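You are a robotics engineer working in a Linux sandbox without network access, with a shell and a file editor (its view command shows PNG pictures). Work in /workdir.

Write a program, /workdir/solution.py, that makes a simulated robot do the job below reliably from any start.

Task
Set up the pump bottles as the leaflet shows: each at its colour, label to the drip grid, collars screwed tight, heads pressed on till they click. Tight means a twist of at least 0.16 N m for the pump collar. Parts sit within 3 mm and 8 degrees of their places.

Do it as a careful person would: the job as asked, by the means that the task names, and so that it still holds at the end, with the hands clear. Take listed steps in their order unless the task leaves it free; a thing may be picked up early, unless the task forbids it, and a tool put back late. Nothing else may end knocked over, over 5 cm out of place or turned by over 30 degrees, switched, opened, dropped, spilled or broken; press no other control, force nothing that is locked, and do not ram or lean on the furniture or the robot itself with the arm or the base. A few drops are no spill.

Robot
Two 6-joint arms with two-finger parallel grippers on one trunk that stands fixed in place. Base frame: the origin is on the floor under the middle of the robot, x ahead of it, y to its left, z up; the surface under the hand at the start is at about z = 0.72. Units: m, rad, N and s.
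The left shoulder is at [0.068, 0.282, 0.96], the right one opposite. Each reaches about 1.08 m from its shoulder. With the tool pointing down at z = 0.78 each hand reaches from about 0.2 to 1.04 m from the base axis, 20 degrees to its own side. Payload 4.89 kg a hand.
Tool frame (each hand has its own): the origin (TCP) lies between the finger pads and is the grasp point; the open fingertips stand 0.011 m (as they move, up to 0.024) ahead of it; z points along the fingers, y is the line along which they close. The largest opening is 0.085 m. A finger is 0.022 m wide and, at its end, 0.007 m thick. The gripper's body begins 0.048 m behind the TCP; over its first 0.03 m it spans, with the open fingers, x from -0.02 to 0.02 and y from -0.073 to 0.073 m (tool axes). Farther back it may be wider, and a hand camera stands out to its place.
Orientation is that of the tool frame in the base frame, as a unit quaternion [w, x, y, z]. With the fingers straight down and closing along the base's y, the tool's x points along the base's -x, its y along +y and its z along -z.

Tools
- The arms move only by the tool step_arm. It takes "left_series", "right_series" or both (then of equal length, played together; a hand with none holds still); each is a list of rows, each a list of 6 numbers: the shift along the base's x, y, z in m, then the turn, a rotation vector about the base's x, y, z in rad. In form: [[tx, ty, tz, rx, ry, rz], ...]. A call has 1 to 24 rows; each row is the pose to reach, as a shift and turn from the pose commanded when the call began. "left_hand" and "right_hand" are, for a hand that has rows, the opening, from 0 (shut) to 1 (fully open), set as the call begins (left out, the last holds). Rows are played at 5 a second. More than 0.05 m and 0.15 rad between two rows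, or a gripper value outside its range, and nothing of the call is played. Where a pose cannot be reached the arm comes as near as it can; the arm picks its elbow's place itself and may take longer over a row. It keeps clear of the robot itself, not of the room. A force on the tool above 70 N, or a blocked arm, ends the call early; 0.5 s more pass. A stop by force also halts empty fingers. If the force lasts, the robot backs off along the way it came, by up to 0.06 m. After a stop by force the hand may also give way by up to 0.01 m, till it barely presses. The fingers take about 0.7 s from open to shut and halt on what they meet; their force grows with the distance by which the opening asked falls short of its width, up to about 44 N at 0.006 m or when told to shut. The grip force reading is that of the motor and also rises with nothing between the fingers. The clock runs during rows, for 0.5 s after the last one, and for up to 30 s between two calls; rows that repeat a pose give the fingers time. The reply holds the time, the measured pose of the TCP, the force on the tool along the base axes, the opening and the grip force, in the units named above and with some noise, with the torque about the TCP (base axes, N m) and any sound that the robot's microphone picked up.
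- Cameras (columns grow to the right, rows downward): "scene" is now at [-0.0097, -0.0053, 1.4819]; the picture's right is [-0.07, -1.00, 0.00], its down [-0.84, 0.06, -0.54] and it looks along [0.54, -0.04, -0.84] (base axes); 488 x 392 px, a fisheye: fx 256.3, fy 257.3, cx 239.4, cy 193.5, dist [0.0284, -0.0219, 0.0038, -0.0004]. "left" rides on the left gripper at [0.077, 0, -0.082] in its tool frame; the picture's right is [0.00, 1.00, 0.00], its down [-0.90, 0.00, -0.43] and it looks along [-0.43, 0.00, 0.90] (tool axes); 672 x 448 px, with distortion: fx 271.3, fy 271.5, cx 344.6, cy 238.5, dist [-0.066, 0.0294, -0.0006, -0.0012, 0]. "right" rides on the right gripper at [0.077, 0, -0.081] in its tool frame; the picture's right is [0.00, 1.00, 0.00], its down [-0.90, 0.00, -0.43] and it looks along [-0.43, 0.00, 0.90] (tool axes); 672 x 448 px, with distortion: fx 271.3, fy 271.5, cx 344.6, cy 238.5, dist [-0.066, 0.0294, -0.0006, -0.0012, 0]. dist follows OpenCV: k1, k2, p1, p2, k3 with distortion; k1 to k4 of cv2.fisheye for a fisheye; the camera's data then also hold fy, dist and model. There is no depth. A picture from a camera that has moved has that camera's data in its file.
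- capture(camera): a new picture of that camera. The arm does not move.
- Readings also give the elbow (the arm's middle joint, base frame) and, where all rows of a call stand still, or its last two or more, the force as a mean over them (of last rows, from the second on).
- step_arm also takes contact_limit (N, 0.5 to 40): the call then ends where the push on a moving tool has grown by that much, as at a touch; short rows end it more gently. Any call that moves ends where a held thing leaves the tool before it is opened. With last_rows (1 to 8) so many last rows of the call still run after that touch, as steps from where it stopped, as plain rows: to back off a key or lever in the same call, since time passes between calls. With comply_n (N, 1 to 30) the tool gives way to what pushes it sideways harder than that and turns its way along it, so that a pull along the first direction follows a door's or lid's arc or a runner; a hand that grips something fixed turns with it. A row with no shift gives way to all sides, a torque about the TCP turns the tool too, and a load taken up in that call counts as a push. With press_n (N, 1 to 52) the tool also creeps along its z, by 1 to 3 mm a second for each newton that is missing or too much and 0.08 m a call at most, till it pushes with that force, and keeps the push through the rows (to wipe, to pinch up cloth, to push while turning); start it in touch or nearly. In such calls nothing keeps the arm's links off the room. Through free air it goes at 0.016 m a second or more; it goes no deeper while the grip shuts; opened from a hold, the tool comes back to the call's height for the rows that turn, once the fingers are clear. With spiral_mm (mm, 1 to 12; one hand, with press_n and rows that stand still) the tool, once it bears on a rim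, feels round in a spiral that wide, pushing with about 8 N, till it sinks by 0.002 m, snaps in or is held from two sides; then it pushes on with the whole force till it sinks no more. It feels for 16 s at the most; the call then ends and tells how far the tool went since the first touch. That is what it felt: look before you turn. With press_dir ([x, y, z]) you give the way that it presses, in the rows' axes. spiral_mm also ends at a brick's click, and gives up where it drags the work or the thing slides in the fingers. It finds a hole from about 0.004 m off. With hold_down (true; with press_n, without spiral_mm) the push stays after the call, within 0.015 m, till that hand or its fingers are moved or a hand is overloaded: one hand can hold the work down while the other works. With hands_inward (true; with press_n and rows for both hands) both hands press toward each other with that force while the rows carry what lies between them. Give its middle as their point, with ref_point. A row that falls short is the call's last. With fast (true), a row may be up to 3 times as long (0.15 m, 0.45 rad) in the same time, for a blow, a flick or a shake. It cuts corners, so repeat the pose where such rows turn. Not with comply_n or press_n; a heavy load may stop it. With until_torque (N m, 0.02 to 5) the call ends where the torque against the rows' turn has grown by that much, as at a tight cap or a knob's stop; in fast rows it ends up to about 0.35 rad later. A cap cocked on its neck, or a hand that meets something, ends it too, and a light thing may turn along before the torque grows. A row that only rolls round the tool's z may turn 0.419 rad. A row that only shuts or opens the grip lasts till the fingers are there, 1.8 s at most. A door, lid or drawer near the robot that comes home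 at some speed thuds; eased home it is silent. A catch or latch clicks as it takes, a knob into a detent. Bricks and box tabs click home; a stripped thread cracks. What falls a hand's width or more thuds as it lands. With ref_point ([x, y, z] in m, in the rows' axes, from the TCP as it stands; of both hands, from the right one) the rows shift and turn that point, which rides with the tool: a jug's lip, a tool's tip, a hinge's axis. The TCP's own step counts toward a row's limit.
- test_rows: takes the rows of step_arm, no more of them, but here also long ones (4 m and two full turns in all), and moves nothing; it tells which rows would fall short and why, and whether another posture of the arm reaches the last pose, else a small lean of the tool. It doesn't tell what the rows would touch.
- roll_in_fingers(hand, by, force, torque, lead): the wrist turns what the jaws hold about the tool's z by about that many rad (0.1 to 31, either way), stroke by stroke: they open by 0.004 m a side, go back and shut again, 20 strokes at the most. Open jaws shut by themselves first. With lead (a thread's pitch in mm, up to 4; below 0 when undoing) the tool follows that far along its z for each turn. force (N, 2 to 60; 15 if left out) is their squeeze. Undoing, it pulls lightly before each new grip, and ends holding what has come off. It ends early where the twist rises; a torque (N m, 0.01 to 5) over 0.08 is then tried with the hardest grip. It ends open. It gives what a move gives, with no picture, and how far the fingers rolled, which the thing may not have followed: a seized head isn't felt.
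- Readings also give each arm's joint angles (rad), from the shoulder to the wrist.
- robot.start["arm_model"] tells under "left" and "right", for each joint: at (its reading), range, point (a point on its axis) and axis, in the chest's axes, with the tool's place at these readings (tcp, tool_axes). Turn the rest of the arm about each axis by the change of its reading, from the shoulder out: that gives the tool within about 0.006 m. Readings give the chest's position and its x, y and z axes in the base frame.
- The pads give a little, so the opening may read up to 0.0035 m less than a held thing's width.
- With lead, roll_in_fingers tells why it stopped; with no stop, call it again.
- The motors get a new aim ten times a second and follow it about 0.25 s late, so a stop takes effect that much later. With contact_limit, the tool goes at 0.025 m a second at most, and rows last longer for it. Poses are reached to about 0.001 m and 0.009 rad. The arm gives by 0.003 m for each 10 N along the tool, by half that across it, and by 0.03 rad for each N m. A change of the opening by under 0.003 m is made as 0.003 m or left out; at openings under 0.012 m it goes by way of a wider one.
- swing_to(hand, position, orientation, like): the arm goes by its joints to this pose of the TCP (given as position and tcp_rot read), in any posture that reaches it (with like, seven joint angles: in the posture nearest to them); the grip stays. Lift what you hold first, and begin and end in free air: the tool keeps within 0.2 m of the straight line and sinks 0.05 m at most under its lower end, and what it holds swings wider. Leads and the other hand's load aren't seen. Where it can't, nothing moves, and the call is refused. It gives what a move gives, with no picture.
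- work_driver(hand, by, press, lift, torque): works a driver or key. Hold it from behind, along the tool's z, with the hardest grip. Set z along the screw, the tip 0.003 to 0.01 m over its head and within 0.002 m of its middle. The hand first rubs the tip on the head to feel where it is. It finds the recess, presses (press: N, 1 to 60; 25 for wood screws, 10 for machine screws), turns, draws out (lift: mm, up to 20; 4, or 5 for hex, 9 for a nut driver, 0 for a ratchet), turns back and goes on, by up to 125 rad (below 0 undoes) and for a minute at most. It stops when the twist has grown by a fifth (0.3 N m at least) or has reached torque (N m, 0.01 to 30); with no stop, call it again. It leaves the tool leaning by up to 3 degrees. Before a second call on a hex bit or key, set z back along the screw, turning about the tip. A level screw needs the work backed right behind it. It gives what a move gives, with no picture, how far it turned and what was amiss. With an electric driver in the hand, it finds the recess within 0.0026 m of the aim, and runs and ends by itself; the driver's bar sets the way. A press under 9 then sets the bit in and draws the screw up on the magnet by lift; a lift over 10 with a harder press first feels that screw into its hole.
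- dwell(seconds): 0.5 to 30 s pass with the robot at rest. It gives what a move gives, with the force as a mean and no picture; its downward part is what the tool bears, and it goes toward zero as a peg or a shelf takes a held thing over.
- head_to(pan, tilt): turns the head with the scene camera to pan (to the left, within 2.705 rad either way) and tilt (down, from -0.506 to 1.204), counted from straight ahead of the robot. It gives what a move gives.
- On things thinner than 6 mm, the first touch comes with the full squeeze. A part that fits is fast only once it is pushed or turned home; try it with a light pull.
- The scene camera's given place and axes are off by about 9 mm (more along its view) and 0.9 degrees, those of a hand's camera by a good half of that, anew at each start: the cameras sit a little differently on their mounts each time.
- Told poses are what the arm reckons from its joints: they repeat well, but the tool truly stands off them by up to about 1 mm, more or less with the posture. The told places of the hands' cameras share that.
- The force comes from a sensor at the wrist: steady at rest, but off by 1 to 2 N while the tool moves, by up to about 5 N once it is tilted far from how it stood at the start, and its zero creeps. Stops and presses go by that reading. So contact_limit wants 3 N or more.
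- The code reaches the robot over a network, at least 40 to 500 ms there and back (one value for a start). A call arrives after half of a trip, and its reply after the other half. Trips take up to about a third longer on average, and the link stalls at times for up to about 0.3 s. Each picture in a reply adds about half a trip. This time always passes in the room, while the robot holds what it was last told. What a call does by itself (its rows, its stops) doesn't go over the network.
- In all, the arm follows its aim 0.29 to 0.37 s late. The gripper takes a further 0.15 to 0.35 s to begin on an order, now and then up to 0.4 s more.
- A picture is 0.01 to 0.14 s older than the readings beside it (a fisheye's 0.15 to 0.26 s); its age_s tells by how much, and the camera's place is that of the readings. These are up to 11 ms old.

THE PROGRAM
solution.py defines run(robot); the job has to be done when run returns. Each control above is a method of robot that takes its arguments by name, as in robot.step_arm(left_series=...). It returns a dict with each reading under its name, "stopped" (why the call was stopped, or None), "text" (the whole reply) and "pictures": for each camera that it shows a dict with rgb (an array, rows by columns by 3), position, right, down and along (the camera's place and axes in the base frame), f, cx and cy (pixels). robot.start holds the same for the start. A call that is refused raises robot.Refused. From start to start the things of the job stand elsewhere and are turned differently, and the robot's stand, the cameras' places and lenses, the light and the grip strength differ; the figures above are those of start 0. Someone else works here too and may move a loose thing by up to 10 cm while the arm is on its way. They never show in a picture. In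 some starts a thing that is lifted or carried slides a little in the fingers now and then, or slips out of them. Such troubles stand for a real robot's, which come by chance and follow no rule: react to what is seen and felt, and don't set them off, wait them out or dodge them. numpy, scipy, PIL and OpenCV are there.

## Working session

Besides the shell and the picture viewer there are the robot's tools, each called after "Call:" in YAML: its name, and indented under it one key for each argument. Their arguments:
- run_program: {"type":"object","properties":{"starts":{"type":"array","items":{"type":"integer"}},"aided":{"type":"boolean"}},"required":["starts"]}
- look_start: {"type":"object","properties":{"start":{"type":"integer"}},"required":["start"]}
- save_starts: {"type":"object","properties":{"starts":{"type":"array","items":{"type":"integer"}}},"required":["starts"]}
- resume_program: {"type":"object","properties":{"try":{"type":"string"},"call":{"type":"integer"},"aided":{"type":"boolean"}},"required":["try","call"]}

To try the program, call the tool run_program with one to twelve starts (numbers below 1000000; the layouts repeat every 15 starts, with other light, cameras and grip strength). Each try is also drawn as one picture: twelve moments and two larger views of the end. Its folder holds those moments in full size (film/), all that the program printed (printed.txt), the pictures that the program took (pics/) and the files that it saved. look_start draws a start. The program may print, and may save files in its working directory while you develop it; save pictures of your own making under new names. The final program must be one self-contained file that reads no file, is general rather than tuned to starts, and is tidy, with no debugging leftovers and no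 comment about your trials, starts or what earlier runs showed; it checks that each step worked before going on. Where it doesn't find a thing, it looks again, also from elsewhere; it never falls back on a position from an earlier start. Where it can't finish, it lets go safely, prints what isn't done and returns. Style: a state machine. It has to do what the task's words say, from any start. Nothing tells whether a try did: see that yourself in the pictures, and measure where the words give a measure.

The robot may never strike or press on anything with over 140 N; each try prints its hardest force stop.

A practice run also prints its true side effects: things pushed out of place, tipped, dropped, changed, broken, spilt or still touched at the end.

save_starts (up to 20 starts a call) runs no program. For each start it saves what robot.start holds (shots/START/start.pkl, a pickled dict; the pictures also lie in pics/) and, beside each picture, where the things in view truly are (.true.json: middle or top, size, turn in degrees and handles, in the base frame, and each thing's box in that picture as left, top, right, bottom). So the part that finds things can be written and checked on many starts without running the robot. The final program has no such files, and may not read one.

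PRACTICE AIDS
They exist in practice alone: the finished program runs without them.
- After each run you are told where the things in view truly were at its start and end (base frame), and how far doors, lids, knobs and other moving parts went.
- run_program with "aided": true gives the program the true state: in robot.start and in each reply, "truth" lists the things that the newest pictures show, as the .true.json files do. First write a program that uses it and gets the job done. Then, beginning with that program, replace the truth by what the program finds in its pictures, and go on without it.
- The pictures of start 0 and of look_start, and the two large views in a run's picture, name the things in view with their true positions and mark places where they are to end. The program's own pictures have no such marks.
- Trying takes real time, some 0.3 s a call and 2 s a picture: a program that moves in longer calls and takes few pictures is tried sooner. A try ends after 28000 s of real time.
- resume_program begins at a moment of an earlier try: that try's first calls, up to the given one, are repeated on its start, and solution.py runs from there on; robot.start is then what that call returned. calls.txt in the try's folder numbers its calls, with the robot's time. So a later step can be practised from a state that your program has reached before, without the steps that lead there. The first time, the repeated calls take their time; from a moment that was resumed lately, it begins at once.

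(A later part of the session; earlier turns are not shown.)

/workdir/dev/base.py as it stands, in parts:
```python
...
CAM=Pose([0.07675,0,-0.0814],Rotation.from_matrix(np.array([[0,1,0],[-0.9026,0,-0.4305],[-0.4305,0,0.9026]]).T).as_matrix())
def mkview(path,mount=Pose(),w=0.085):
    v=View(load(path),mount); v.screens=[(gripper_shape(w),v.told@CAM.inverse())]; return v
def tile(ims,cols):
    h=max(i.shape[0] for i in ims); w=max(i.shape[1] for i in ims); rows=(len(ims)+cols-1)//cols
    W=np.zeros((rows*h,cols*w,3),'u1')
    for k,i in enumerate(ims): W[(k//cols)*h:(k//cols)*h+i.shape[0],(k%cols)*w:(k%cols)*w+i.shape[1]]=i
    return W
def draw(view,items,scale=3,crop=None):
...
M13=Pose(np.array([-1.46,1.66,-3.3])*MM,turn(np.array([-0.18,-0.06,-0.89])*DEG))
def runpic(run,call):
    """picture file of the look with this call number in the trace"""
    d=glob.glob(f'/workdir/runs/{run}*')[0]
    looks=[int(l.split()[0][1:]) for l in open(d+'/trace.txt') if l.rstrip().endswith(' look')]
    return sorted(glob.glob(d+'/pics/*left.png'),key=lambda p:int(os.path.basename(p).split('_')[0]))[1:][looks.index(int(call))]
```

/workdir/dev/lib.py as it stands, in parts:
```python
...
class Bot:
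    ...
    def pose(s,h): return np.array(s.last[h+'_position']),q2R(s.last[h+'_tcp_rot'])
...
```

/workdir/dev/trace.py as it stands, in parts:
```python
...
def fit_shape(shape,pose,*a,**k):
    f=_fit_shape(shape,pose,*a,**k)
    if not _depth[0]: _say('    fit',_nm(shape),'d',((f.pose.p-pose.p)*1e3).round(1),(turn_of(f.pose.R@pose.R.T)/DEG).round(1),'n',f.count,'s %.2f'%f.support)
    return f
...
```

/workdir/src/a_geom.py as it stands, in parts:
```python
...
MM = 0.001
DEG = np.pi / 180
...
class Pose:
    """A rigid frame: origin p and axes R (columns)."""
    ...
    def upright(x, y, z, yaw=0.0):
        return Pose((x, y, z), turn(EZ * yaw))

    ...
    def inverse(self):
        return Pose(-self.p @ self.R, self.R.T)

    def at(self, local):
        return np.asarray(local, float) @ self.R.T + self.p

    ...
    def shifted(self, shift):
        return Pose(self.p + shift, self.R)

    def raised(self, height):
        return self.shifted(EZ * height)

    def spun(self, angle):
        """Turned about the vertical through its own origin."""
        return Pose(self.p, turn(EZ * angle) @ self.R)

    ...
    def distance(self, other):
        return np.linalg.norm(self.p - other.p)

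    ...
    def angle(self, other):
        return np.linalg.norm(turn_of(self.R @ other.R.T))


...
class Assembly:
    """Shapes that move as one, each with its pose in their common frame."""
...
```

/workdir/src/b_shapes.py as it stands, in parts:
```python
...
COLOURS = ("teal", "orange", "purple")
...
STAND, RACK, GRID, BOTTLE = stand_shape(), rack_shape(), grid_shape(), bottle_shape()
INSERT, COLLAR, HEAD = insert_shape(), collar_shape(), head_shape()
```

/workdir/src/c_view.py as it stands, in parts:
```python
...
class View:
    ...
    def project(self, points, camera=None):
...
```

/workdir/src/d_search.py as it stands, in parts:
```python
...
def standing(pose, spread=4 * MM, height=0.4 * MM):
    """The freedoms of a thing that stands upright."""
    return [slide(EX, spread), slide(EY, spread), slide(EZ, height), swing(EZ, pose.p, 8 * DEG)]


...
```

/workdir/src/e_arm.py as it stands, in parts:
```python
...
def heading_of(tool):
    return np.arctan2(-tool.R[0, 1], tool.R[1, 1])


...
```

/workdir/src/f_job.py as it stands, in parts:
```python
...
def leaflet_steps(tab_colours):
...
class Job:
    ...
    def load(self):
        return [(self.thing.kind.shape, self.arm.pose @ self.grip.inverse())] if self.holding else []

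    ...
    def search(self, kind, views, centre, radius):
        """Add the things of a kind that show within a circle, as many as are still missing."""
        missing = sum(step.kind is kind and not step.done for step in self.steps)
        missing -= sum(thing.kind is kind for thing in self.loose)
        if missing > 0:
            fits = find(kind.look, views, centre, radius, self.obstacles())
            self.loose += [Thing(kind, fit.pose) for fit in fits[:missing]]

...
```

View /tmp/m.png

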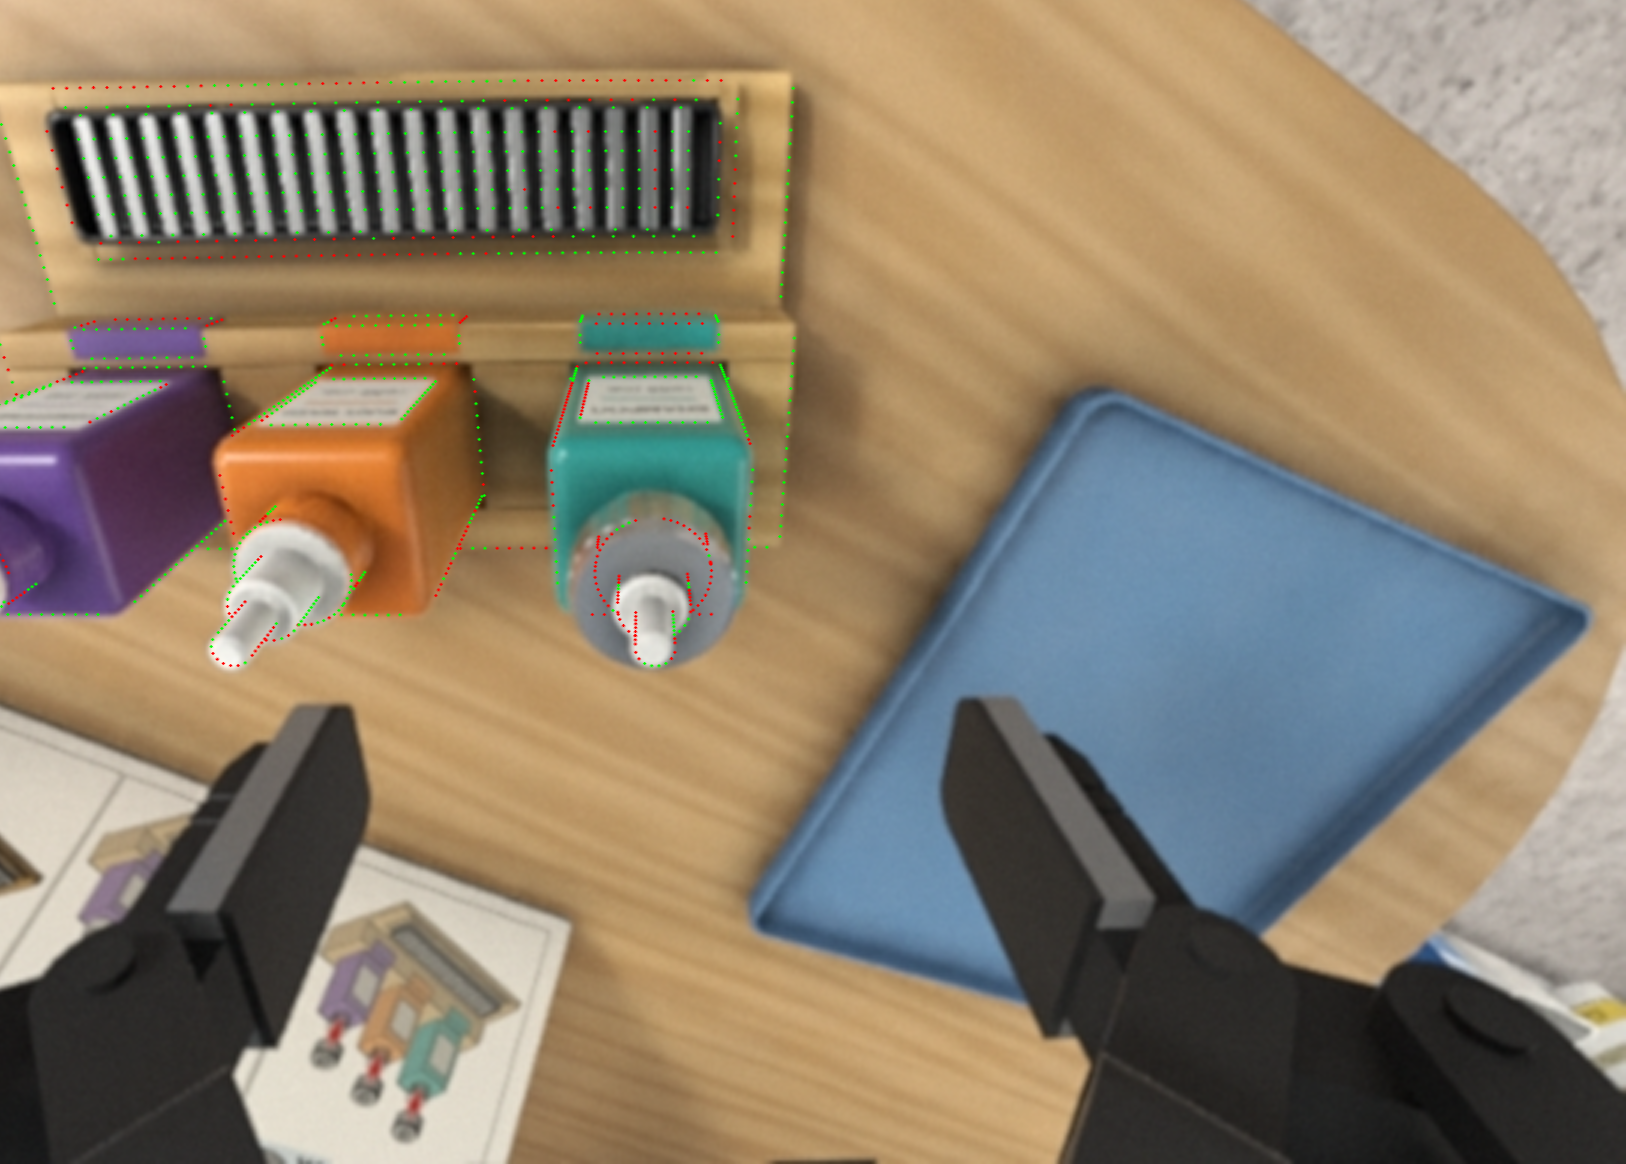

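```bash
cd /workdir && for s in 0 13; do echo start $s; grep -n -A14 "^VERIFY . \(collar\|head\)" runs/017_start$s/trace.txt | grep "VERIFY\|look\|fit COLLAR\|fit HEAD" | sed 's/^[0-9]*[-:]//' | awk '/VERIFY/{printf "\n%s %s %s ",$2,$3,$(NF-1)} /look/{printf "%s ",$1} /fit/{gsub(/[][]/," "); printf "(z%s n%s s%s) ",$6,$(NF-2),$NF}'; echo; done
```

```text
start 0

1 collar teal #174 (z1.5 n56 s0.16) (z-1.5 n57 s0.25) (z1. n64 s0.50) #176 
2 collar teal #253 (z0.5 n56 s0.30) (z-3.1 n57 s0.30) (z0.7 n64 s0.56) 
3 collar teal #322 (z0.9 n56 s0.64) (z-3.3 n56 s0.64) (z-2. n57 s0.18) #324 
1 collar orange #346 (z2. n56 s0.34) (z-1.9 n56 s0.32) (z1.4 n60 s0.73) 
2 collar orange #389 (z1.2 n56 s0.75) (z-3. n56 s0.77) (z-7.3 n56 s0.79) #391 
1 collar purple #408 (z1.8 n56 s0.39) (z-2.1 n56 s0.38) (z1. n60 s0.68) 
2 collar purple #449 (z1.1 n56 s0.61) (z-3.3 n56 s0.62) (z-3.5 n56 s0.20) #451 
1 head teal #477 (z4.8 n102 s0.70) (z0.5 n102 s0.73) (z-3.9 n102 s0.74) 
2 head teal #488 (z0.5 n102 s0.73) (z-3.8 n102 s0.75) (z-8. n102 s0.77) #490 
1 head orange #515 (z5.8 n103 s0.77) (z1.5 n103 s0.75) (z-2.8 n103 s0.71) 
2 head orange #526 (z0.6 n103 s0.81) (z-3.7 n103 s0.81) (z-8. n103 s0.81) #528 
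1 head purple #553 (z5.7 n102 s0.64) (z1.5 n102 s0.61) (z-2.8 n102 s0.61) 
2 head purple #563 (z1.7 n102 s0.59) (z-2.4 n102 s0.56) (z-6.3 n102 s0.56) #565 
start 13

1 collar teal #166 (z1.6 n56 s0.43) (z-2.4 n56 s0.45) (z0.5 n62 s0.82) 
2 collar teal #211 (z0.2 n57 s0.75) (z-4.1 n57 s0.72) (z-1.7 n57 s0.26) #213 
1 collar orange #229 (z1.6 n56 s0.45) (z-2.4 n56 s0.41) (z0.3 n61 s0.61) 
2 collar orange #270 (z0.2 n56 s0.64) (z-4.1 n56 s0.68) (z-7.3 n56 s0.45) #272 
1 collar purple #288 (z1.2 n57 s0.42) (z4.5 n64 s0.77) (z0.2 n64 s0.80) 
2 collar purple #357 (z0.1 n56 s0.70) (z-4.2 n56 s0.73) (z-1.6 n57 s0.14) #359 
1 head teal #379 (z4.1 n102 s0.87) (z-0.2 n102 s0.86) (z-4.6 n102 s0.86) 
2 head teal #388 (z0.9 n102 s0.86) (z-3.5 n102 s0.86) (z-7.8 n102 s0.84) #390 
1 head orange #410 (z-0.3 n102 s0.83) (z-4.7 n102 s0.82) (z-9. n102 s0.81) #412 
1 head purple #438 (z4.4 n103 s0.88) (z0.1 n103 s0.87) (z-4.3 n103 s0.88) 
2 head purple #448 (z-0.1 n102 s0.87) (z-4.4 n102 s0.84) (z-8.7 n102 s0.84) #450 
```

```bash
cd /workdir && cat > dev/t19.py <<'E'
exec(open('/workdir/dev/base.py').read()); exec(open('/workdir/src/f_job.py').read())
def mount(s):
    mp,mR,sp,sR=pickle.load(open(f'/tmp/mo{s}.pkl','rb')); return Pose(mp,mR)
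ims=[]
for run,s,c,shape,z in (('017_start0',0,174,COLLAR,112),('017_start0',0,449,COLLAR,103),('017_start0',0,563,HEAD,137),('017_start13',13,229,COLLAR,112),('017_start13',13,270,COLLAR,102.2),('017_start13',13,448,HEAD,136)):
    v=mkview(runpic(run,c),mount(s),.085); T=v.told@CAM.inverse()
    P=Pose.upright(*T.p[:2],.732+z*MM,heading_of(T)-np.pi/2)
    f=fit_shape(shape,P,[v],standing(P,1.5*MM,2*MM)); print(c,f.support,f.count,(f.pose.p-P.p)*1e3)
    q=v.project(f.pose.at((0,0,.008))).astype(int)
    ims.append(draw(v,[(shape,f.pose)],scale=6,crop=(q[0]-42,q[1]-55,q[0]+42,q[1]+42)))
cv2.imwrite('/tmp/m.png',tile(ims,3)[...,::-1])
E
python3 dev/t19.py
```

```text
174 0.4791666666666667 96 [ 0.10184446 -0.02778609  0.26784894]
449 0.53125 96 [-0.32261573  0.40826299 -0.26898225]
563 0.8155339805825242 103 [ 0.64750712 -0.81468209 -1.39112712]Traceback (most recent call last):
  File "/workdir/dev/t19.py", line 6, in <module>
    v=mkview(runpic(run,c),mount(s),.085); T=v.told@CAM.inverse()
                           ~~~~~^^^
  File "/workdir/dev/t19.py", line 3, in mount
    mp,mR,sp,sR=pickle.load(open(f'/tmp/mo{s}.pkl','rb')); return Pose(mp,mR)
                            ~~~~^^^^^^^^^^^^^^^^^^^^^^^^
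FileNotFoundError: [Errno 2] No such file or directory: '/tmp/mo13.pkl'
```

View /tmp/m.png

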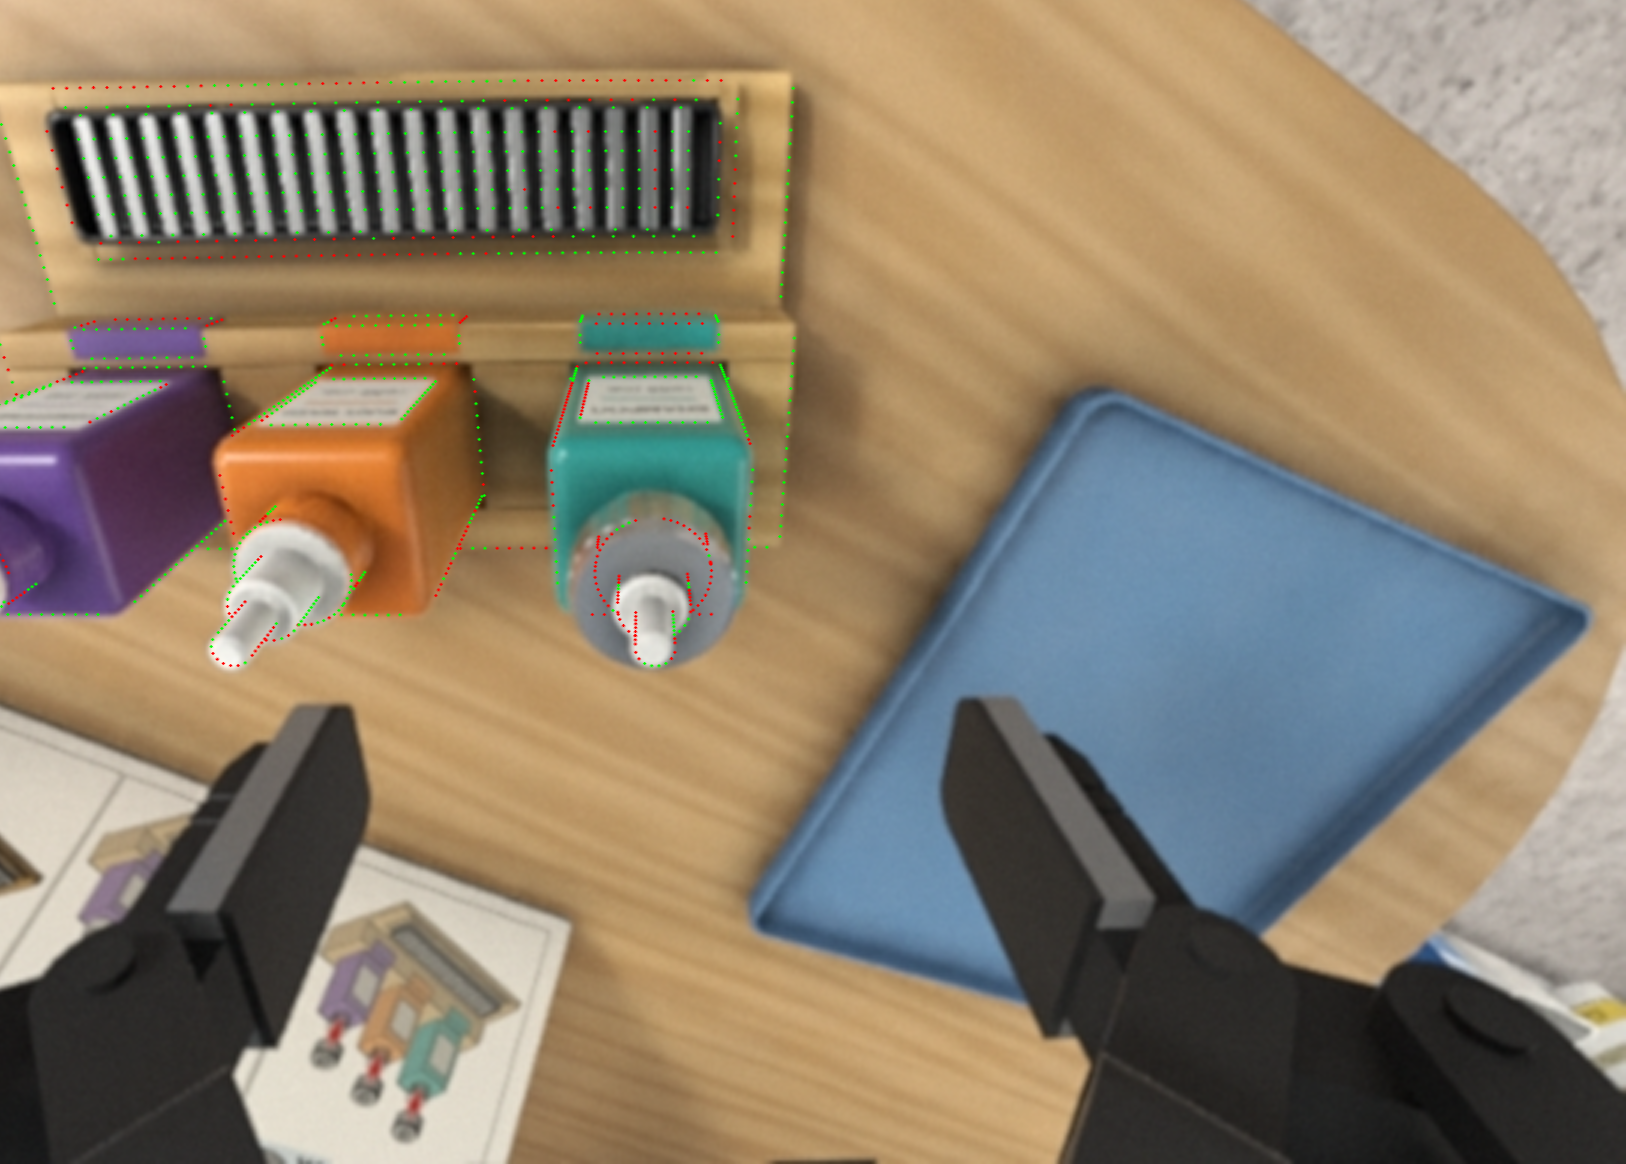

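```bash
cd /workdir && sed -i 's/^def mount(s):/def mount(s):\n    if s==13: return M13/' dev/t19.py && python3 dev/t19.py
```

```text
174 0.4791666666666667 96 [ 0.10184446 -0.02778609  0.26784894]
449 0.53125 96 [-0.32261573  0.40826299 -0.26898225]
563 0.8155339805825242 103 [ 0.64750712 -0.81468209 -1.39112712]
229 0.5729166666666666 96 [ 0.30389767  0.45229479 -0.84760538]
270 0.6458333333333334 96 [-0.0023115   0.24971824 -0.21324132]
448 0.8543689320388349 103 [ 0.87381027  0.22949156 -0.31347101]
```

View /tmp/m.png

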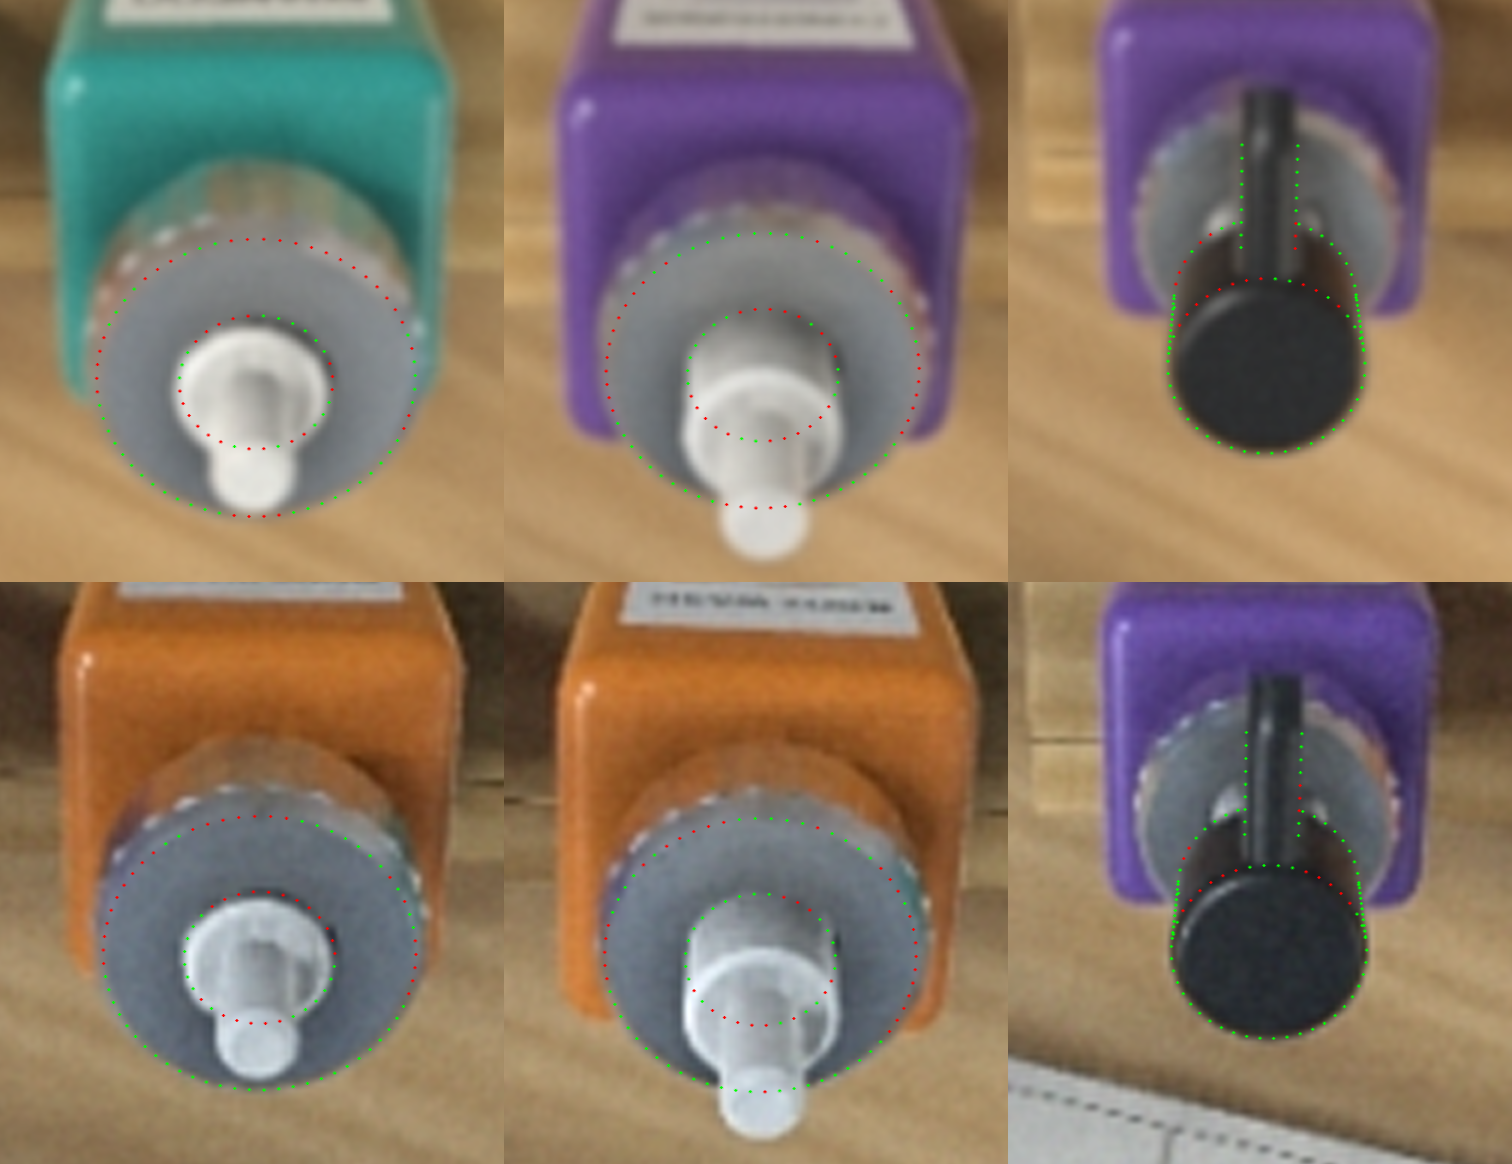

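```bash
cd /workdir && awk '/^SEAT 1 head/{p=1} /^CHOOSE/{p=0} p' runs/017_start0/trace.txt | grep -v "fit HEAD\|look\|find STAND\|fit STAND" | sed 's/; the commanded.*//' | cut -c1-175 | sed -n 1,75p; echo ....; awk '/^SEAT 1 head/{p=1} /^VERIFY/{p=0} p' runs/017_start13/trace.txt | grep -v "fit HEAD\|look\|find STAND\|fit STAND" | sed 's/; the commanded.*//' | cut -c1-175
```

```text
SEAT 1 head clicked onto the teal bottle
  #460 t1085 r3   [766.5 186.4 912.1] j-0.14 F [-0.5, 0.6, 1.0] Tz 0.00 o20.7 
    fit BOTTLE+2 d [ 0.  -0.2  0. ] [ 0.   0.  -1.6] n 183 s 0.75
  #462 t1088 r4   [766.6 186.2 905.8] j-0.15 F [-0.2, 0.7, 0.7] Tz 0.00 o20.7 
  #463 t1090 r10  conta=4 [766.  186.3 901. ] j-0.15 F [-0.4, 0.7, 0.2] Tz 0.01 o20.7 stopped in row 5 : touch
  #464 t1092 r4   [765.9 186.3 912.5] j-0.15 F [-0.2, 0.9, 0.1] Tz -0.01 o20.7 
SEAT 2 head clicked onto the teal bottle
  #465 t1094 r3   [766.  186.3 912.5] j-0.15 F [-0.2, 0.6, 0.1] Tz -0.02 o20.7 
    fit BOTTLE+2 d [-0.1  0.2  0. ] [0. 0. 0.] n 185 s 0.78
  #467 t1096 r4   [766.1 187.3 905. ] j-0.14 F [-0.1, 0.7, 0.3] Tz 0.01 o20.7 
  #468 t1098 r10  conta=4 [766.3 187.3 901.9] j-0.14 F [-0.2, 0.7, 0.5] Tz 0.00 o20.7 stopped in row 4 : touch
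  #469 t1116 r3  press=8 spira=3 [765.4 185.3 898.8] j-0.16 F [1.2, 1.4, 7.6] Tz 0.01 o20.7 the left tool went since the first touch: [-0.0016, -0.0017, -0.0007]
  #470 t1118 r6  press=12 [765.4 185.3 898.6] j-0.14 F [1.4, 1.7, 11.4] Tz -0.01 o20.7 
  #471 t1120 r6  press=20 [765.5 185.1 897.2] j-0.14 F [1.1, 3.0, 19.9] Tz 0.00 o20.7 
  #472 t1122 r3   [765.  185.2 897.5] j-0.14 F [0.6, 0.9, 4.0] Tz 0.00 o20.7 
  #473 t1123 r3   [764.  185.3 897.6] j-0.14 F [0.4, 1.1, 1.4] Tz -0.01 o20.7 
  #474 t1125 r1 o=31  [763.8 184.5 897.8] j-0.14 F [0.1, 0.9, 0.3] Tz -0.01 o30.8 
VERIFY 1 head clicked onto the teal bottle
  #475 t1127 r3   [763.5 184.6 942.3] j-0.14 F [-0.6, 0.7, -0.4] Tz -0.02 o30.8 
  #476 t1129 r5 o=85  [763.4 184.6 942.3] j-0.14 F [-0.3, 0.5, -0.4] Tz -0.01 o84.7 
    fit BOTTLE+2 d [-0.5 -0.1  0. ] [0.  0.  0.2] n 153 s 0.80
PRESS 1 head clicked onto the teal bottle
  #478 t1131 r1   [767.1 186.2 937.3] j-0.15 F [-0.6, 0.8, 0.6] Tz 0.00 o84.7 
  #479 t1134 r6 o=0  [767.  186.5 918.2] j-0.15 F [-0.5, 0.7, 0.2] Tz 0.00 o0.0 
  #480 t1136 r8  conta=4 [767.3 186.2 913.8] j-0.15 F [-0.5, 0.2, 1.1] Tz 0.01 o0.0 stopped in row 6 : touch
  #481 t1138 r6  press=20 [767.7 186.  913.3] j-0.15 F [-1.8, 1.3, 21.0] Tz 0.00 o0.0 
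  #482 t1140 r6  press=30 [768.4 185.8 908.4] j-0.15 F [-3.5, 2.0, 30.5] Tz -0.02 o0.0 heard: snap
  #483 t1142 r3   [767.9 185.8 908.8] j-0.15 F [0.4, 0.6, 4.3] Tz 0.00 o0.0 
  #484 t1143 r3   [767.2 185.9 909.2] j-0.15 F [0.7, 0.6, 3.3] Tz -0.01 o0.0 
  #485 t1145 r3   [767.2 185.9 909.2] j-0.15 F [-0.2, 0.7, 0.5] Tz 0.00 o0.0 
VERIFY 2 head clicked onto the teal bottle
  #486 t1146 r3   [766.7 185.8 955.2] j-0.15 F [-0.3, 0.7, 0.0] Tz -0.02 o0.0 
  #487 t1149 r5 o=85  [766.4 185.8 955. ] j-0.14 F [0.0, 0.3, 0.2] Tz -0.03 o85.1 
    fit BOTTLE+2 d [-0.4 -0.3  0. ] [0.  0.  0.1] n 153 s 0.79
SEAT 1 head clicked onto the orange bottle
  #498 t1170 r3   [744.4 114.  911.9] j-0.05 F [-0.4, 0.7, 0.6] Tz 0.00 o20.7 
    fit BOTTLE+2 d [-0.1  0.3  0. ] [ 0.   0.  -0.4] n 190 s 0.78
  #500 t1172 r4   [744.2 114.9 904.8] j-0.07 F [-0.4, 0.9, 0.7] Tz 0.01 o20.7 
  #501 t1174 r10  conta=4 [744.7 115.  901.2] j-0.07 F [-0.2, 0.6, 0.7] Tz 0.01 o20.7 stopped in row 5 : touch
  #502 t1176 r4   [744.7 115.2 911.8] j-0.07 F [-0.2, 0.6, -0.5] Tz -0.02 o20.7 
SEAT 2 head clicked onto the orange bottle
  #503 t1178 r3   [744.8 115.1 911.8] j-0.05 F [-0.4, 0.7, 0.1] Tz -0.03 o20.7 
    fit BOTTLE+2 d [-0.4 -0.2  0. ] [0. 0. 0.] n 174 s 0.75
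  #505 t1180 r4   [744.  114.  904.7] j-0.07 F [-0.5, 0.6, 0.8] Tz 0.00 o20.7 
  #506 t1182 r10  conta=4 [744.4 114.2 900.9] j-0.07 F [-0.2, 0.4, 0.8] Tz 0.01 o20.7 stopped in row 5 : touch
  #507 t1200 r3  press=8 spira=3 [745.2 112.2 900. ] j-0.08 F [-1.4, 2.8, 8.3] Tz 0.03 o20.7 the left tool went since the first touch: [0.001, -0.002, -0.0006]
  #508 t1202 r6  press=12 [744.9 111.9 899.9] j-0.06 F [-1.8, 3.2, 11.2] Tz 0.00 o20.7 
  #509 t1204 r6  press=20 [745.2 112.8 898.3] j-0.06 F [-2.0, 4.4, 19.8] Tz 0.00 o20.7 
  #510 t1206 r3   [744.7 112.4 898.4] j-0.06 F [0.3, 1.6, 4.6] Tz 0.00 o20.7 
  #511 t1207 r3   [744.  111.8 899. ] j-0.06 F [-0.3, 0.7, 1.3] Tz -0.01 o20.7 
  #512 t1209 r1 o=31  [743.8 111.8 898. ] j-0.06 F [-0.6, 0.6, 0.4] Tz 0.01 o30.8 
VERIFY 1 head clicked onto the orange bottle
  #513 t1210 r3   [743.8 111.9 943.3] j-0.06 F [-0.8, 0.6, -0.2] Tz -0.02 o30.8 
  #514 t1213 r5 o=85  [743.8 111.8 943.5] j-0.06 F [-0.4, 0.8, 0.1] Tz -0.02 o85.1 
    fit BOTTLE+2 d [-0.  -0.1  0. ] [ 0.   0.  -0.4] n 147 s 0.71
PRESS 1 head clicked onto the orange bottle
  #516 t1215 r1   [746.2 113.9 938.5] j-0.05 F [-0.3, 0.5, 0.8] Tz 0.00 o85.1 
  #517 t1218 r6 o=0  [745.8 113.9 918.6] j-0.05 F [-0.2, 1.1, 0.4] Tz 0.00 o0.0 
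  #518 t1220 r8  conta=4 [746.1 113.6 914.5] j-0.05 F [-0.3, 0.7, 1.6] Tz 0.00 o0.0 stopped in row 6 : touch
  #519 t1222 r6  press=20 [746.3 113.4 914. ] j-0.05 F [-2.6, 0.6, 19.1] Tz 0.00 o0.0 
  #520 t1224 r6  press=30 [746.6 113.3 908.5] j-0.05 F [-5.0, 0.9, 29.4] Tz 0.01 o0.0 heard: snap
  #521 t1226 r3   [746.4 113.7 908.8] j-0.05 F [0.0, 0.4, 4.5] Tz -0.01 o0.0 
  #522 t1227 r3   [746.5 113.6 908.9] j-0.05 F [-0.4, 0.6, 3.3] Tz -0.01 o0.0 
  #523 t1229 r3   [746.2 113.7 909.9] j-0.05 F [-0.3, 0.9, 0.3] Tz 0.00 o0.0 
VERIFY 2 head clicked onto the orange bottle
  #524 t1230 r3   [746.6 113.8 954.6] j-0.05 F [0.0, 1.2, -0.1] Tz -0.01 o0.0 
  #525 t1233 r5 o=85  [746.5 113.8 954.5] j-0.06 F [-0.2, 1.0, 0.2] Tz -0.01 o85.1 
    fit BOTTLE+2 d [ 0.1 -0.   0. ] [ 0.   0.  -0.4] n 147 s 0.73
SEAT 1 head clicked onto the purple bottle
  #536 t1255 r3   [723.1  43.4 912. ] j0.06 F [-0.5, 1.0, 0.7] Tz 0.01 o20.7 
    fit BOTTLE+2 d [-0.   0.1  0. ] [ 0.   0.  -1.5] n 177 s 0.79
  #538 t1257 r4   [722.8  42.5 905.6] j0.06 F [-0.7, 0.8, 0.8] Tz 0.02 o20.7 
  #539 t1259 r10  conta=4 [723.1  42.  900.9] j0.06 F [-0.5, 0.8, 0.4] Tz 0.00 o20.7 stopped in row 5 : touch
  #540 t1261 r4   [723.2  42.1 912.6] j0.06 F [-0.3, 0.9, -0.3] Tz -0.03 o20.7 
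SEAT 2 head clicked onto the purple bottle
....
SEAT 1 head clicked onto the teal bottle
  #367 t720 r3   [770.6 170.1 912.2] j-0.28 F [-1.2, 0.7, -0.3] Tz 0.03 o20.9 
    fit BOTTLE+2 d [0.  0.1 0. ] [ 0.   0.  -1.5] n 183 s 0.88
  #369 t722 r4   [771.4 168.9 905.1] j-0.27 F [-1.1, 0.1, -0.5] Tz 0.01 o20.9 
  #370 t724 r10  conta=4 [771.9 169.2 900.7] j-0.27 F [-0.7, 0.1, -0.9] Tz 0.02 o20.9 stopped in row 6 : touch
  #371 t726 r6  press=12 [773.  168.9 899.1] j-0.27 F [-3.1, 0.8, 12.6] Tz 0.01 o20.9 
  #372 t728 r6  press=20 [772.7 168.8 897.8] j-0.27 F [-5.2, 0.6, 19.5] Tz 0.01 o20.9 
  #373 t729 r3   [772.4 168.9 897.8] j-0.27 F [-1.7, 0.0, 2.7] Tz 0.01 o20.9 
  #374 t730 r3   [772.5 168.9 897.8] j-0.27 F [-1.4, -0.2, 1.7] Tz 0.02 o20.9 
  #375 t732 r3   [772.4 168.9 897.9] j-0.27 F [-1.0, -0.2, -0.6] Tz 0.01 o20.9 
  #376 t733 r1 o=31  [772.4 168.9 897.9] j-0.27 F [-0.9, -0.2, -1.0] Tz 0.01 o30.8 
SEAT 1 head clicked onto the orange bottle
  #399 t771 r3   [739.2 101.9 912.7] j-0.18 F [-0.8, -0.2, -1.0] Tz 0.01 o20.9 
    fit BOTTLE+2 d [-0.3  0.   0. ] [ 0.   0.  -1.9] n 186 s 0.90
  #401 t773 r4   [738.3 101.6 905.2] j-0.18 F [-0.8, 0.3, -0.7] Tz 0.01 o20.9 
  #402 t774 r10  conta=4 [738.3 101.7 899.9] j-0.18 F [-1.3, 0.5, -1.2] Tz 0.02 o20.9 stopped in row 6 : touch
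  #403 t776 r6  press=12 [738.6 101.3 898.3] j-0.17 F [-2.4, 1.8, 12.0] Tz 0.04 o20.9 
  #404 t778 r6  press=20 [738.7 101.2 893.7] j-0.17 F [-3.0, 2.2, 17.6] Tz 0.04 o20.9 heard: snap
  #405 t780 r3   [738.2 101.6 893.8] j-0.18 F [-0.6, 0.5, 2.7] Tz 0.02 o20.9 
  #406 t781 r3   [738.3 101.6 893.8] j-0.18 F [-0.7, 0.4, -0.1] Tz 0.01 o20.9 
  #407 t782 r1 o=31  [738.2 101.5 893.8] j-0.18 F [-0.7, 0.3, 0.0] Tz 0.01 o30.8 
SEAT 1 head clicked onto the purple bottle
  #421 t806 r3   [706.3  34.  912.9] j-0.08 F [-0.9, 0.1, -0.4] Tz 0.00 o20.9 
    fit BOTTLE+2 d [0.  0.2 0. ] [ 0.   0.  -0.7] n 190 s 0.86
  #423 t808 r4   [706.8  33.9 905.4] j-0.08 F [-0.4, 0.7, -1.3] Tz 0.01 o20.9 
  #424 t810 r10  conta=4 [706.8  34.1 900.9] j-0.08 F [-2.4, 0.9, -0.7] Tz 0.01 o20.9 stopped in row 5 : touch
  #425 t812 r4   [706.9  33.8 912.5] j-0.08 F [-1.3, 0.1, -1.8] Tz -0.01 o20.9 
SEAT 2 head clicked onto the purple bottle
  #426 t813 r3   [706.7  34.9 912.5] j-0.08 F [-1.3, 0.2, -1.7] Tz -0.01 o20.9 
    fit BOTTLE+2 d [0.1 0.  0. ] [0.  0.  0.2] n 174 s 0.84
  #428 t815 r4   [705.9  33.6 905.8] j-0.08 F [-0.8, 0.4, -0.5] Tz 0.00 o20.9 
  #429 t816 r10  conta=4 [706.1  33.7 900.9] j-0.08 F [-1.9, 0.7, 0.0] Tz 0.02 o20.9 stopped in row 6 : touch
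  #430 t818 r6  press=12 [706.7  33.6 899.8] j-0.08 F [-3.4, 2.0, 12.1] Tz 0.00 o20.9 
  #431 t820 r6  press=20 [706.9  33.4 899.1] j-0.07 F [-3.0, 2.7, 16.9] Tz 0.01 o20.9 
  #432 t822 r3   [706.8  33.7 898.6] j-0.08 F [-1.7, 1.2, 3.6] Tz 0.00 o20.9 
  #433 t823 r3   [706.8  33.6 898.6] j-0.08 F [-1.9, 1.1, 2.0] Tz 0.00 o20.9 
  #434 t825 r3   [706.8  33.6 898.7] j-0.08 F [-1.7, 1.0, -0.3] Tz 0.00 o20.9 
  #435 t826 r1 o=31  [706.6  33.6 899.8] j-0.08 F [-1.3, 0.6, -0.4] Tz -0.01 o30.8 
```

```bash
cd /workdir && sed -n 400,470p runs/017_start0/trace.txt | grep -v "fit COLLAR\|find STAND\|fit STAND" | sed 's/; the commanded.*//' | cut -c1-175 | head -48; cat > /tmp/a.py <<'E'
exec(open('/workdir/dev/base.py').read())
ims=[cv2.resize(load(runpic('017_start0',c))['rgb'][170:400,250:440],None,fx=2,fy=2,interpolation=cv2.INTER_CUBIC) for c in (167,179,183,185)]
cv2.imwrite('/tmp/m.png',tile(ims,4)[...,::-1])
E
python3 /tmp/a.py
```

```text
  #188 t442 r3  press=8 spira=3 [767.4 187.3 895.2] j-0.16 F [-2.7, -0.6, 9.1] Tz -0.02 o31.2 the left tool went since the first touch: [0.0007, 0.0011, -0.002]
  #189 t444 r4   [768.1 188.3 907.5] j-0.14 F [0.4, 0.0, -0.8] Tz -0.02 o31.2 
SEAT 3 collar tight on the teal bottle
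  #190 t445 r3   [766.  186.4 912.8] j-0.15 F [0.0, 0.8, -1.0] Tz -0.01 o31.2 
  #191 look
CARRY 3 collar tight on the teal bottle
  #192 t450 r5   [768.2 186.5 927.7] j-0.14 F [0.5, 0.2, -0.4] Tz 0.00 o31.2 
  #193 look
SEAT 4 collar tight on the teal bottle
  #194 t455 r3   [768.5 186.4 912.2] j-0.15 F [0.0, 0.4, -0.5] Tz 0.02 o31.2 
  #195 look
CARRY 4 collar tight on the teal bottle
  #196 t460 r5   [767.8 186.6 928.3] j-0.14 F [0.3, 0.4, -1.0] Tz -0.01 o31.2 
  #197 look
SURVEY 1 collar tight on the teal bottle
  #198 t467 r15   [ 637.7  470.7 1079.8] j-0.24 F [0.1, 0.1, -0.3] Tz 0.00 o31.2 
  #199 look
  #200 t471 r12   [ 585.1  174.9 1080.3] j-0.23 F [0.4, 0.9, -0.1] Tz 0.00 o31.2 
  #201 look
  #202 t475 r12   [ 392.5  -55.1 1079.6] j-0.24 F [0.5, 0.5, -0.4] Tz 0.01 o31.2 
  #203 look
  #204 t479 r9   [ 507.7 -218.8 1080. ] j-0.18 F [-0.6, 0.8, 1.0] Tz -0.01 o31.2 
  #205 look
  #206 t483 r15   [ 765.6   89.6 1080.1] j-0.18 F [-0.9, 0.6, 0.4] Tz 0.00 o31.2 
  #207 look
  #208 t488 r15   [ 837.8  488.1 1079.9] j-0.18 F [-1.1, 0.9, 0.2] Tz -0.03 o31.2 
  #209 look
CARRY 5 collar tight on the teal bottle
  #210 t505 r13   [767.9 186.  931.2] j-0.15 F [0.2, 0.5, -0.5] Tz 0.01 o31.2 
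  #211 look
SEAT 5 collar tight on the teal bottle
  #212 t510 r3   [768.3 186.1 911.7] j-0.15 F [0.2, 0.1, -0.7] Tz 0.02 o31.2 
  #213 look
CARRY 6 collar tight on the teal bottle
  #214 t515 r5   [768.2 186.3 927.4] j-0.15 F [0.3, 0.0, -1.1] Tz 0.01 o31.2 
  #215 look
SURVEY 2 collar tight on the teal bottle
```

View /tmp/m.png

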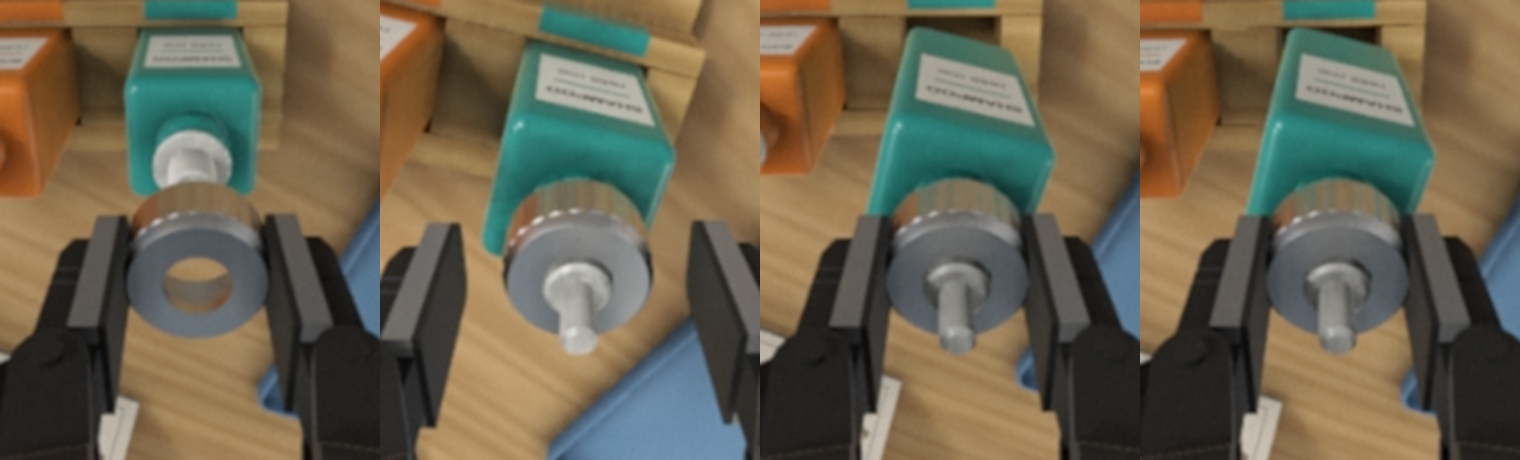

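```bash
cd /workdir && nproc && cat > dev/t20.py <<'E'
exec(open('/workdir/dev/base.py').read()); exec(open('/workdir/src/f_job.py').read())
import re
def mount(s):
    if s==13: return M13
    mp,mR,sp,sR=pickle.load(open(f'/tmp/mo{s}.pkl','rb')); return Pose(mp,mR)
steps=leaflet_steps(COLOURS)
def looks(run,pat):
    L=open(f'/workdir/runs/{run}/trace.txt').read().split('\n'); out=[]
    for i,l in enumerate(L):
        if re.match(pat,l):
            for m in L[i+1:i+8]:
                if m.endswith(' look'): out.append(int(m.split()[0][1:])); break
    return out
rng=np.random.default_rng(0)
for run,s,S in (('017_start0',0,Pose.upright(.7153,.1234,.7198,-106.4*DEG)),('017_start13',13,None)):
    if S is None:
        l=[l for l in open(f'/workdir/runs/{run}/trace.txt') if 'find STAND ' in l and '[' in l][-1]
        x,y,z=map(float,re.search(r'\[(.*?)\]',l).group(1).split()); S=Pose.upright(x*MM,y*MM,.72,float(re.search(r' y(\S+)',l).group(1))*DEG)
    for pat,n in (('VERIFY 1 drip',1),('VERIFY 1 .*bottle at',4),('VERIFY 1 insert',7),('VERIFY 2 head',13)):
        c=looks(run,pat)[-1]; v=mkview(runpic(run,c),mount(s),.085)
        A=Assembly([(STAND,Pose())]+[(q.kind.shape,q.seat) for q in steps[:n]])
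        f=fit_shape(A,S,[v],standing(S,8*MM),(8,5,3,2,1.5)); S=f.pose; bad=[]
        for k in range(30):
            d=rng.normal(size=2); d=d/np.linalg.norm(d)*rng.uniform(3,30)*MM
            P=S.shifted((*d,0)).spun(rng.normal()*DEG*(k%2)*3); g=fit_shape(A,P,[v],standing(P))
            if g.pose.distance(S)>1.5*MM or g.pose.angle(S)>DEG: bad.append(g.support)
        print(run,pat,'true %.2f'%f.support,'wrong',np.sort(bad)[::-1][:5].round(2))
    for c in looks(run,'VERIFY 1 insert'):
        v=mkview(runpic(run,c),mount(s),.085); T=v.told@CAM.inverse()
        seat=min((S@q.seat for q in steps[7:10]),key=T.level_distance); ins=seat.raised(12*MM)
        for shape,z0 in ((COLLAR,0),(HEAD,33.5)):
            fits=[fit_shape(shape,p,[v],standing(p,.2*MM,3*MM),screens=[(INSERT,ins.raised(-1.2*MM))] if shape is COLLAR else []) for p in (seat.raised((z0+h)*MM) for h in (0,4.5,9))]
            print('  absent',c,[round(f.support,2) for f in fits],end='')
        print()
E
python3 dev/t20.py
```

```text
2
017_start0 VERIFY 1 drip true 0.83 wrong [0.68 0.65 0.63 0.6  0.58]
017_start0 VERIFY 1 .*bottle at true 0.81 wrong [0.51 0.42 0.34 0.34 0.34]
017_start0 VERIFY 1 insert true 0.71 wrong [0.42 0.36 0.36 0.35 0.33]
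017_start0 VERIFY 2 head true 0.68 wrong [0.44 0.39 0.37 0.36 0.35]
  absent 120 [np.float64(0.19), np.float64(0.23), np.float64(0.14)]  absent 120 [np.float64(0.17), np.float64(0.16), np.float64(0.17)]
  absent 138 [np.float64(0.18), np.float64(0.23), np.float64(0.14)]  absent 138 [np.float64(0.16), np.float64(0.11), np.float64(0.13)]
  absent 156 [np.float64(0.19), np.float64(0.21), np.float64(0.26)]  absent 156 [np.float64(0.14), np.float64(0.15), np.float64(0.23)]
017_start13 VERIFY 1 drip true 0.72 wrong [0.73 0.69 0.54 0.53 0.49]
017_start13 VERIFY 1 .*bottle at true 0.55 wrong [0.89 0.89 0.52 0.41 0.39]
017_start13 VERIFY 1 insert true 0.47 wrong [0.82 0.82 0.54 0.53 0.5 ]
017_start13 VERIFY 2 head true 0.84 wrong [0.48 0.46 0.44 0.39 0.39]
  absent 112 [np.float64(0.33), np.float64(0.31), np.float64(0.28)]  absent 112 [np.float64(0.14), np.float64(0.19), np.float64(0.24)]
  absent 130 [np.float64(0.24), np.float64(0.26), np.float64(0.29)]  absent 130 [np.float64(0.17), np.float64(0.19), np.float64(0.17)]
  absent 148 [np.float64(0.23), np.float64(0.21), np.float64(0.17)]  absent 148 [np.float64(0.25), np.float64(0.27), np.float64(0.25)]
```

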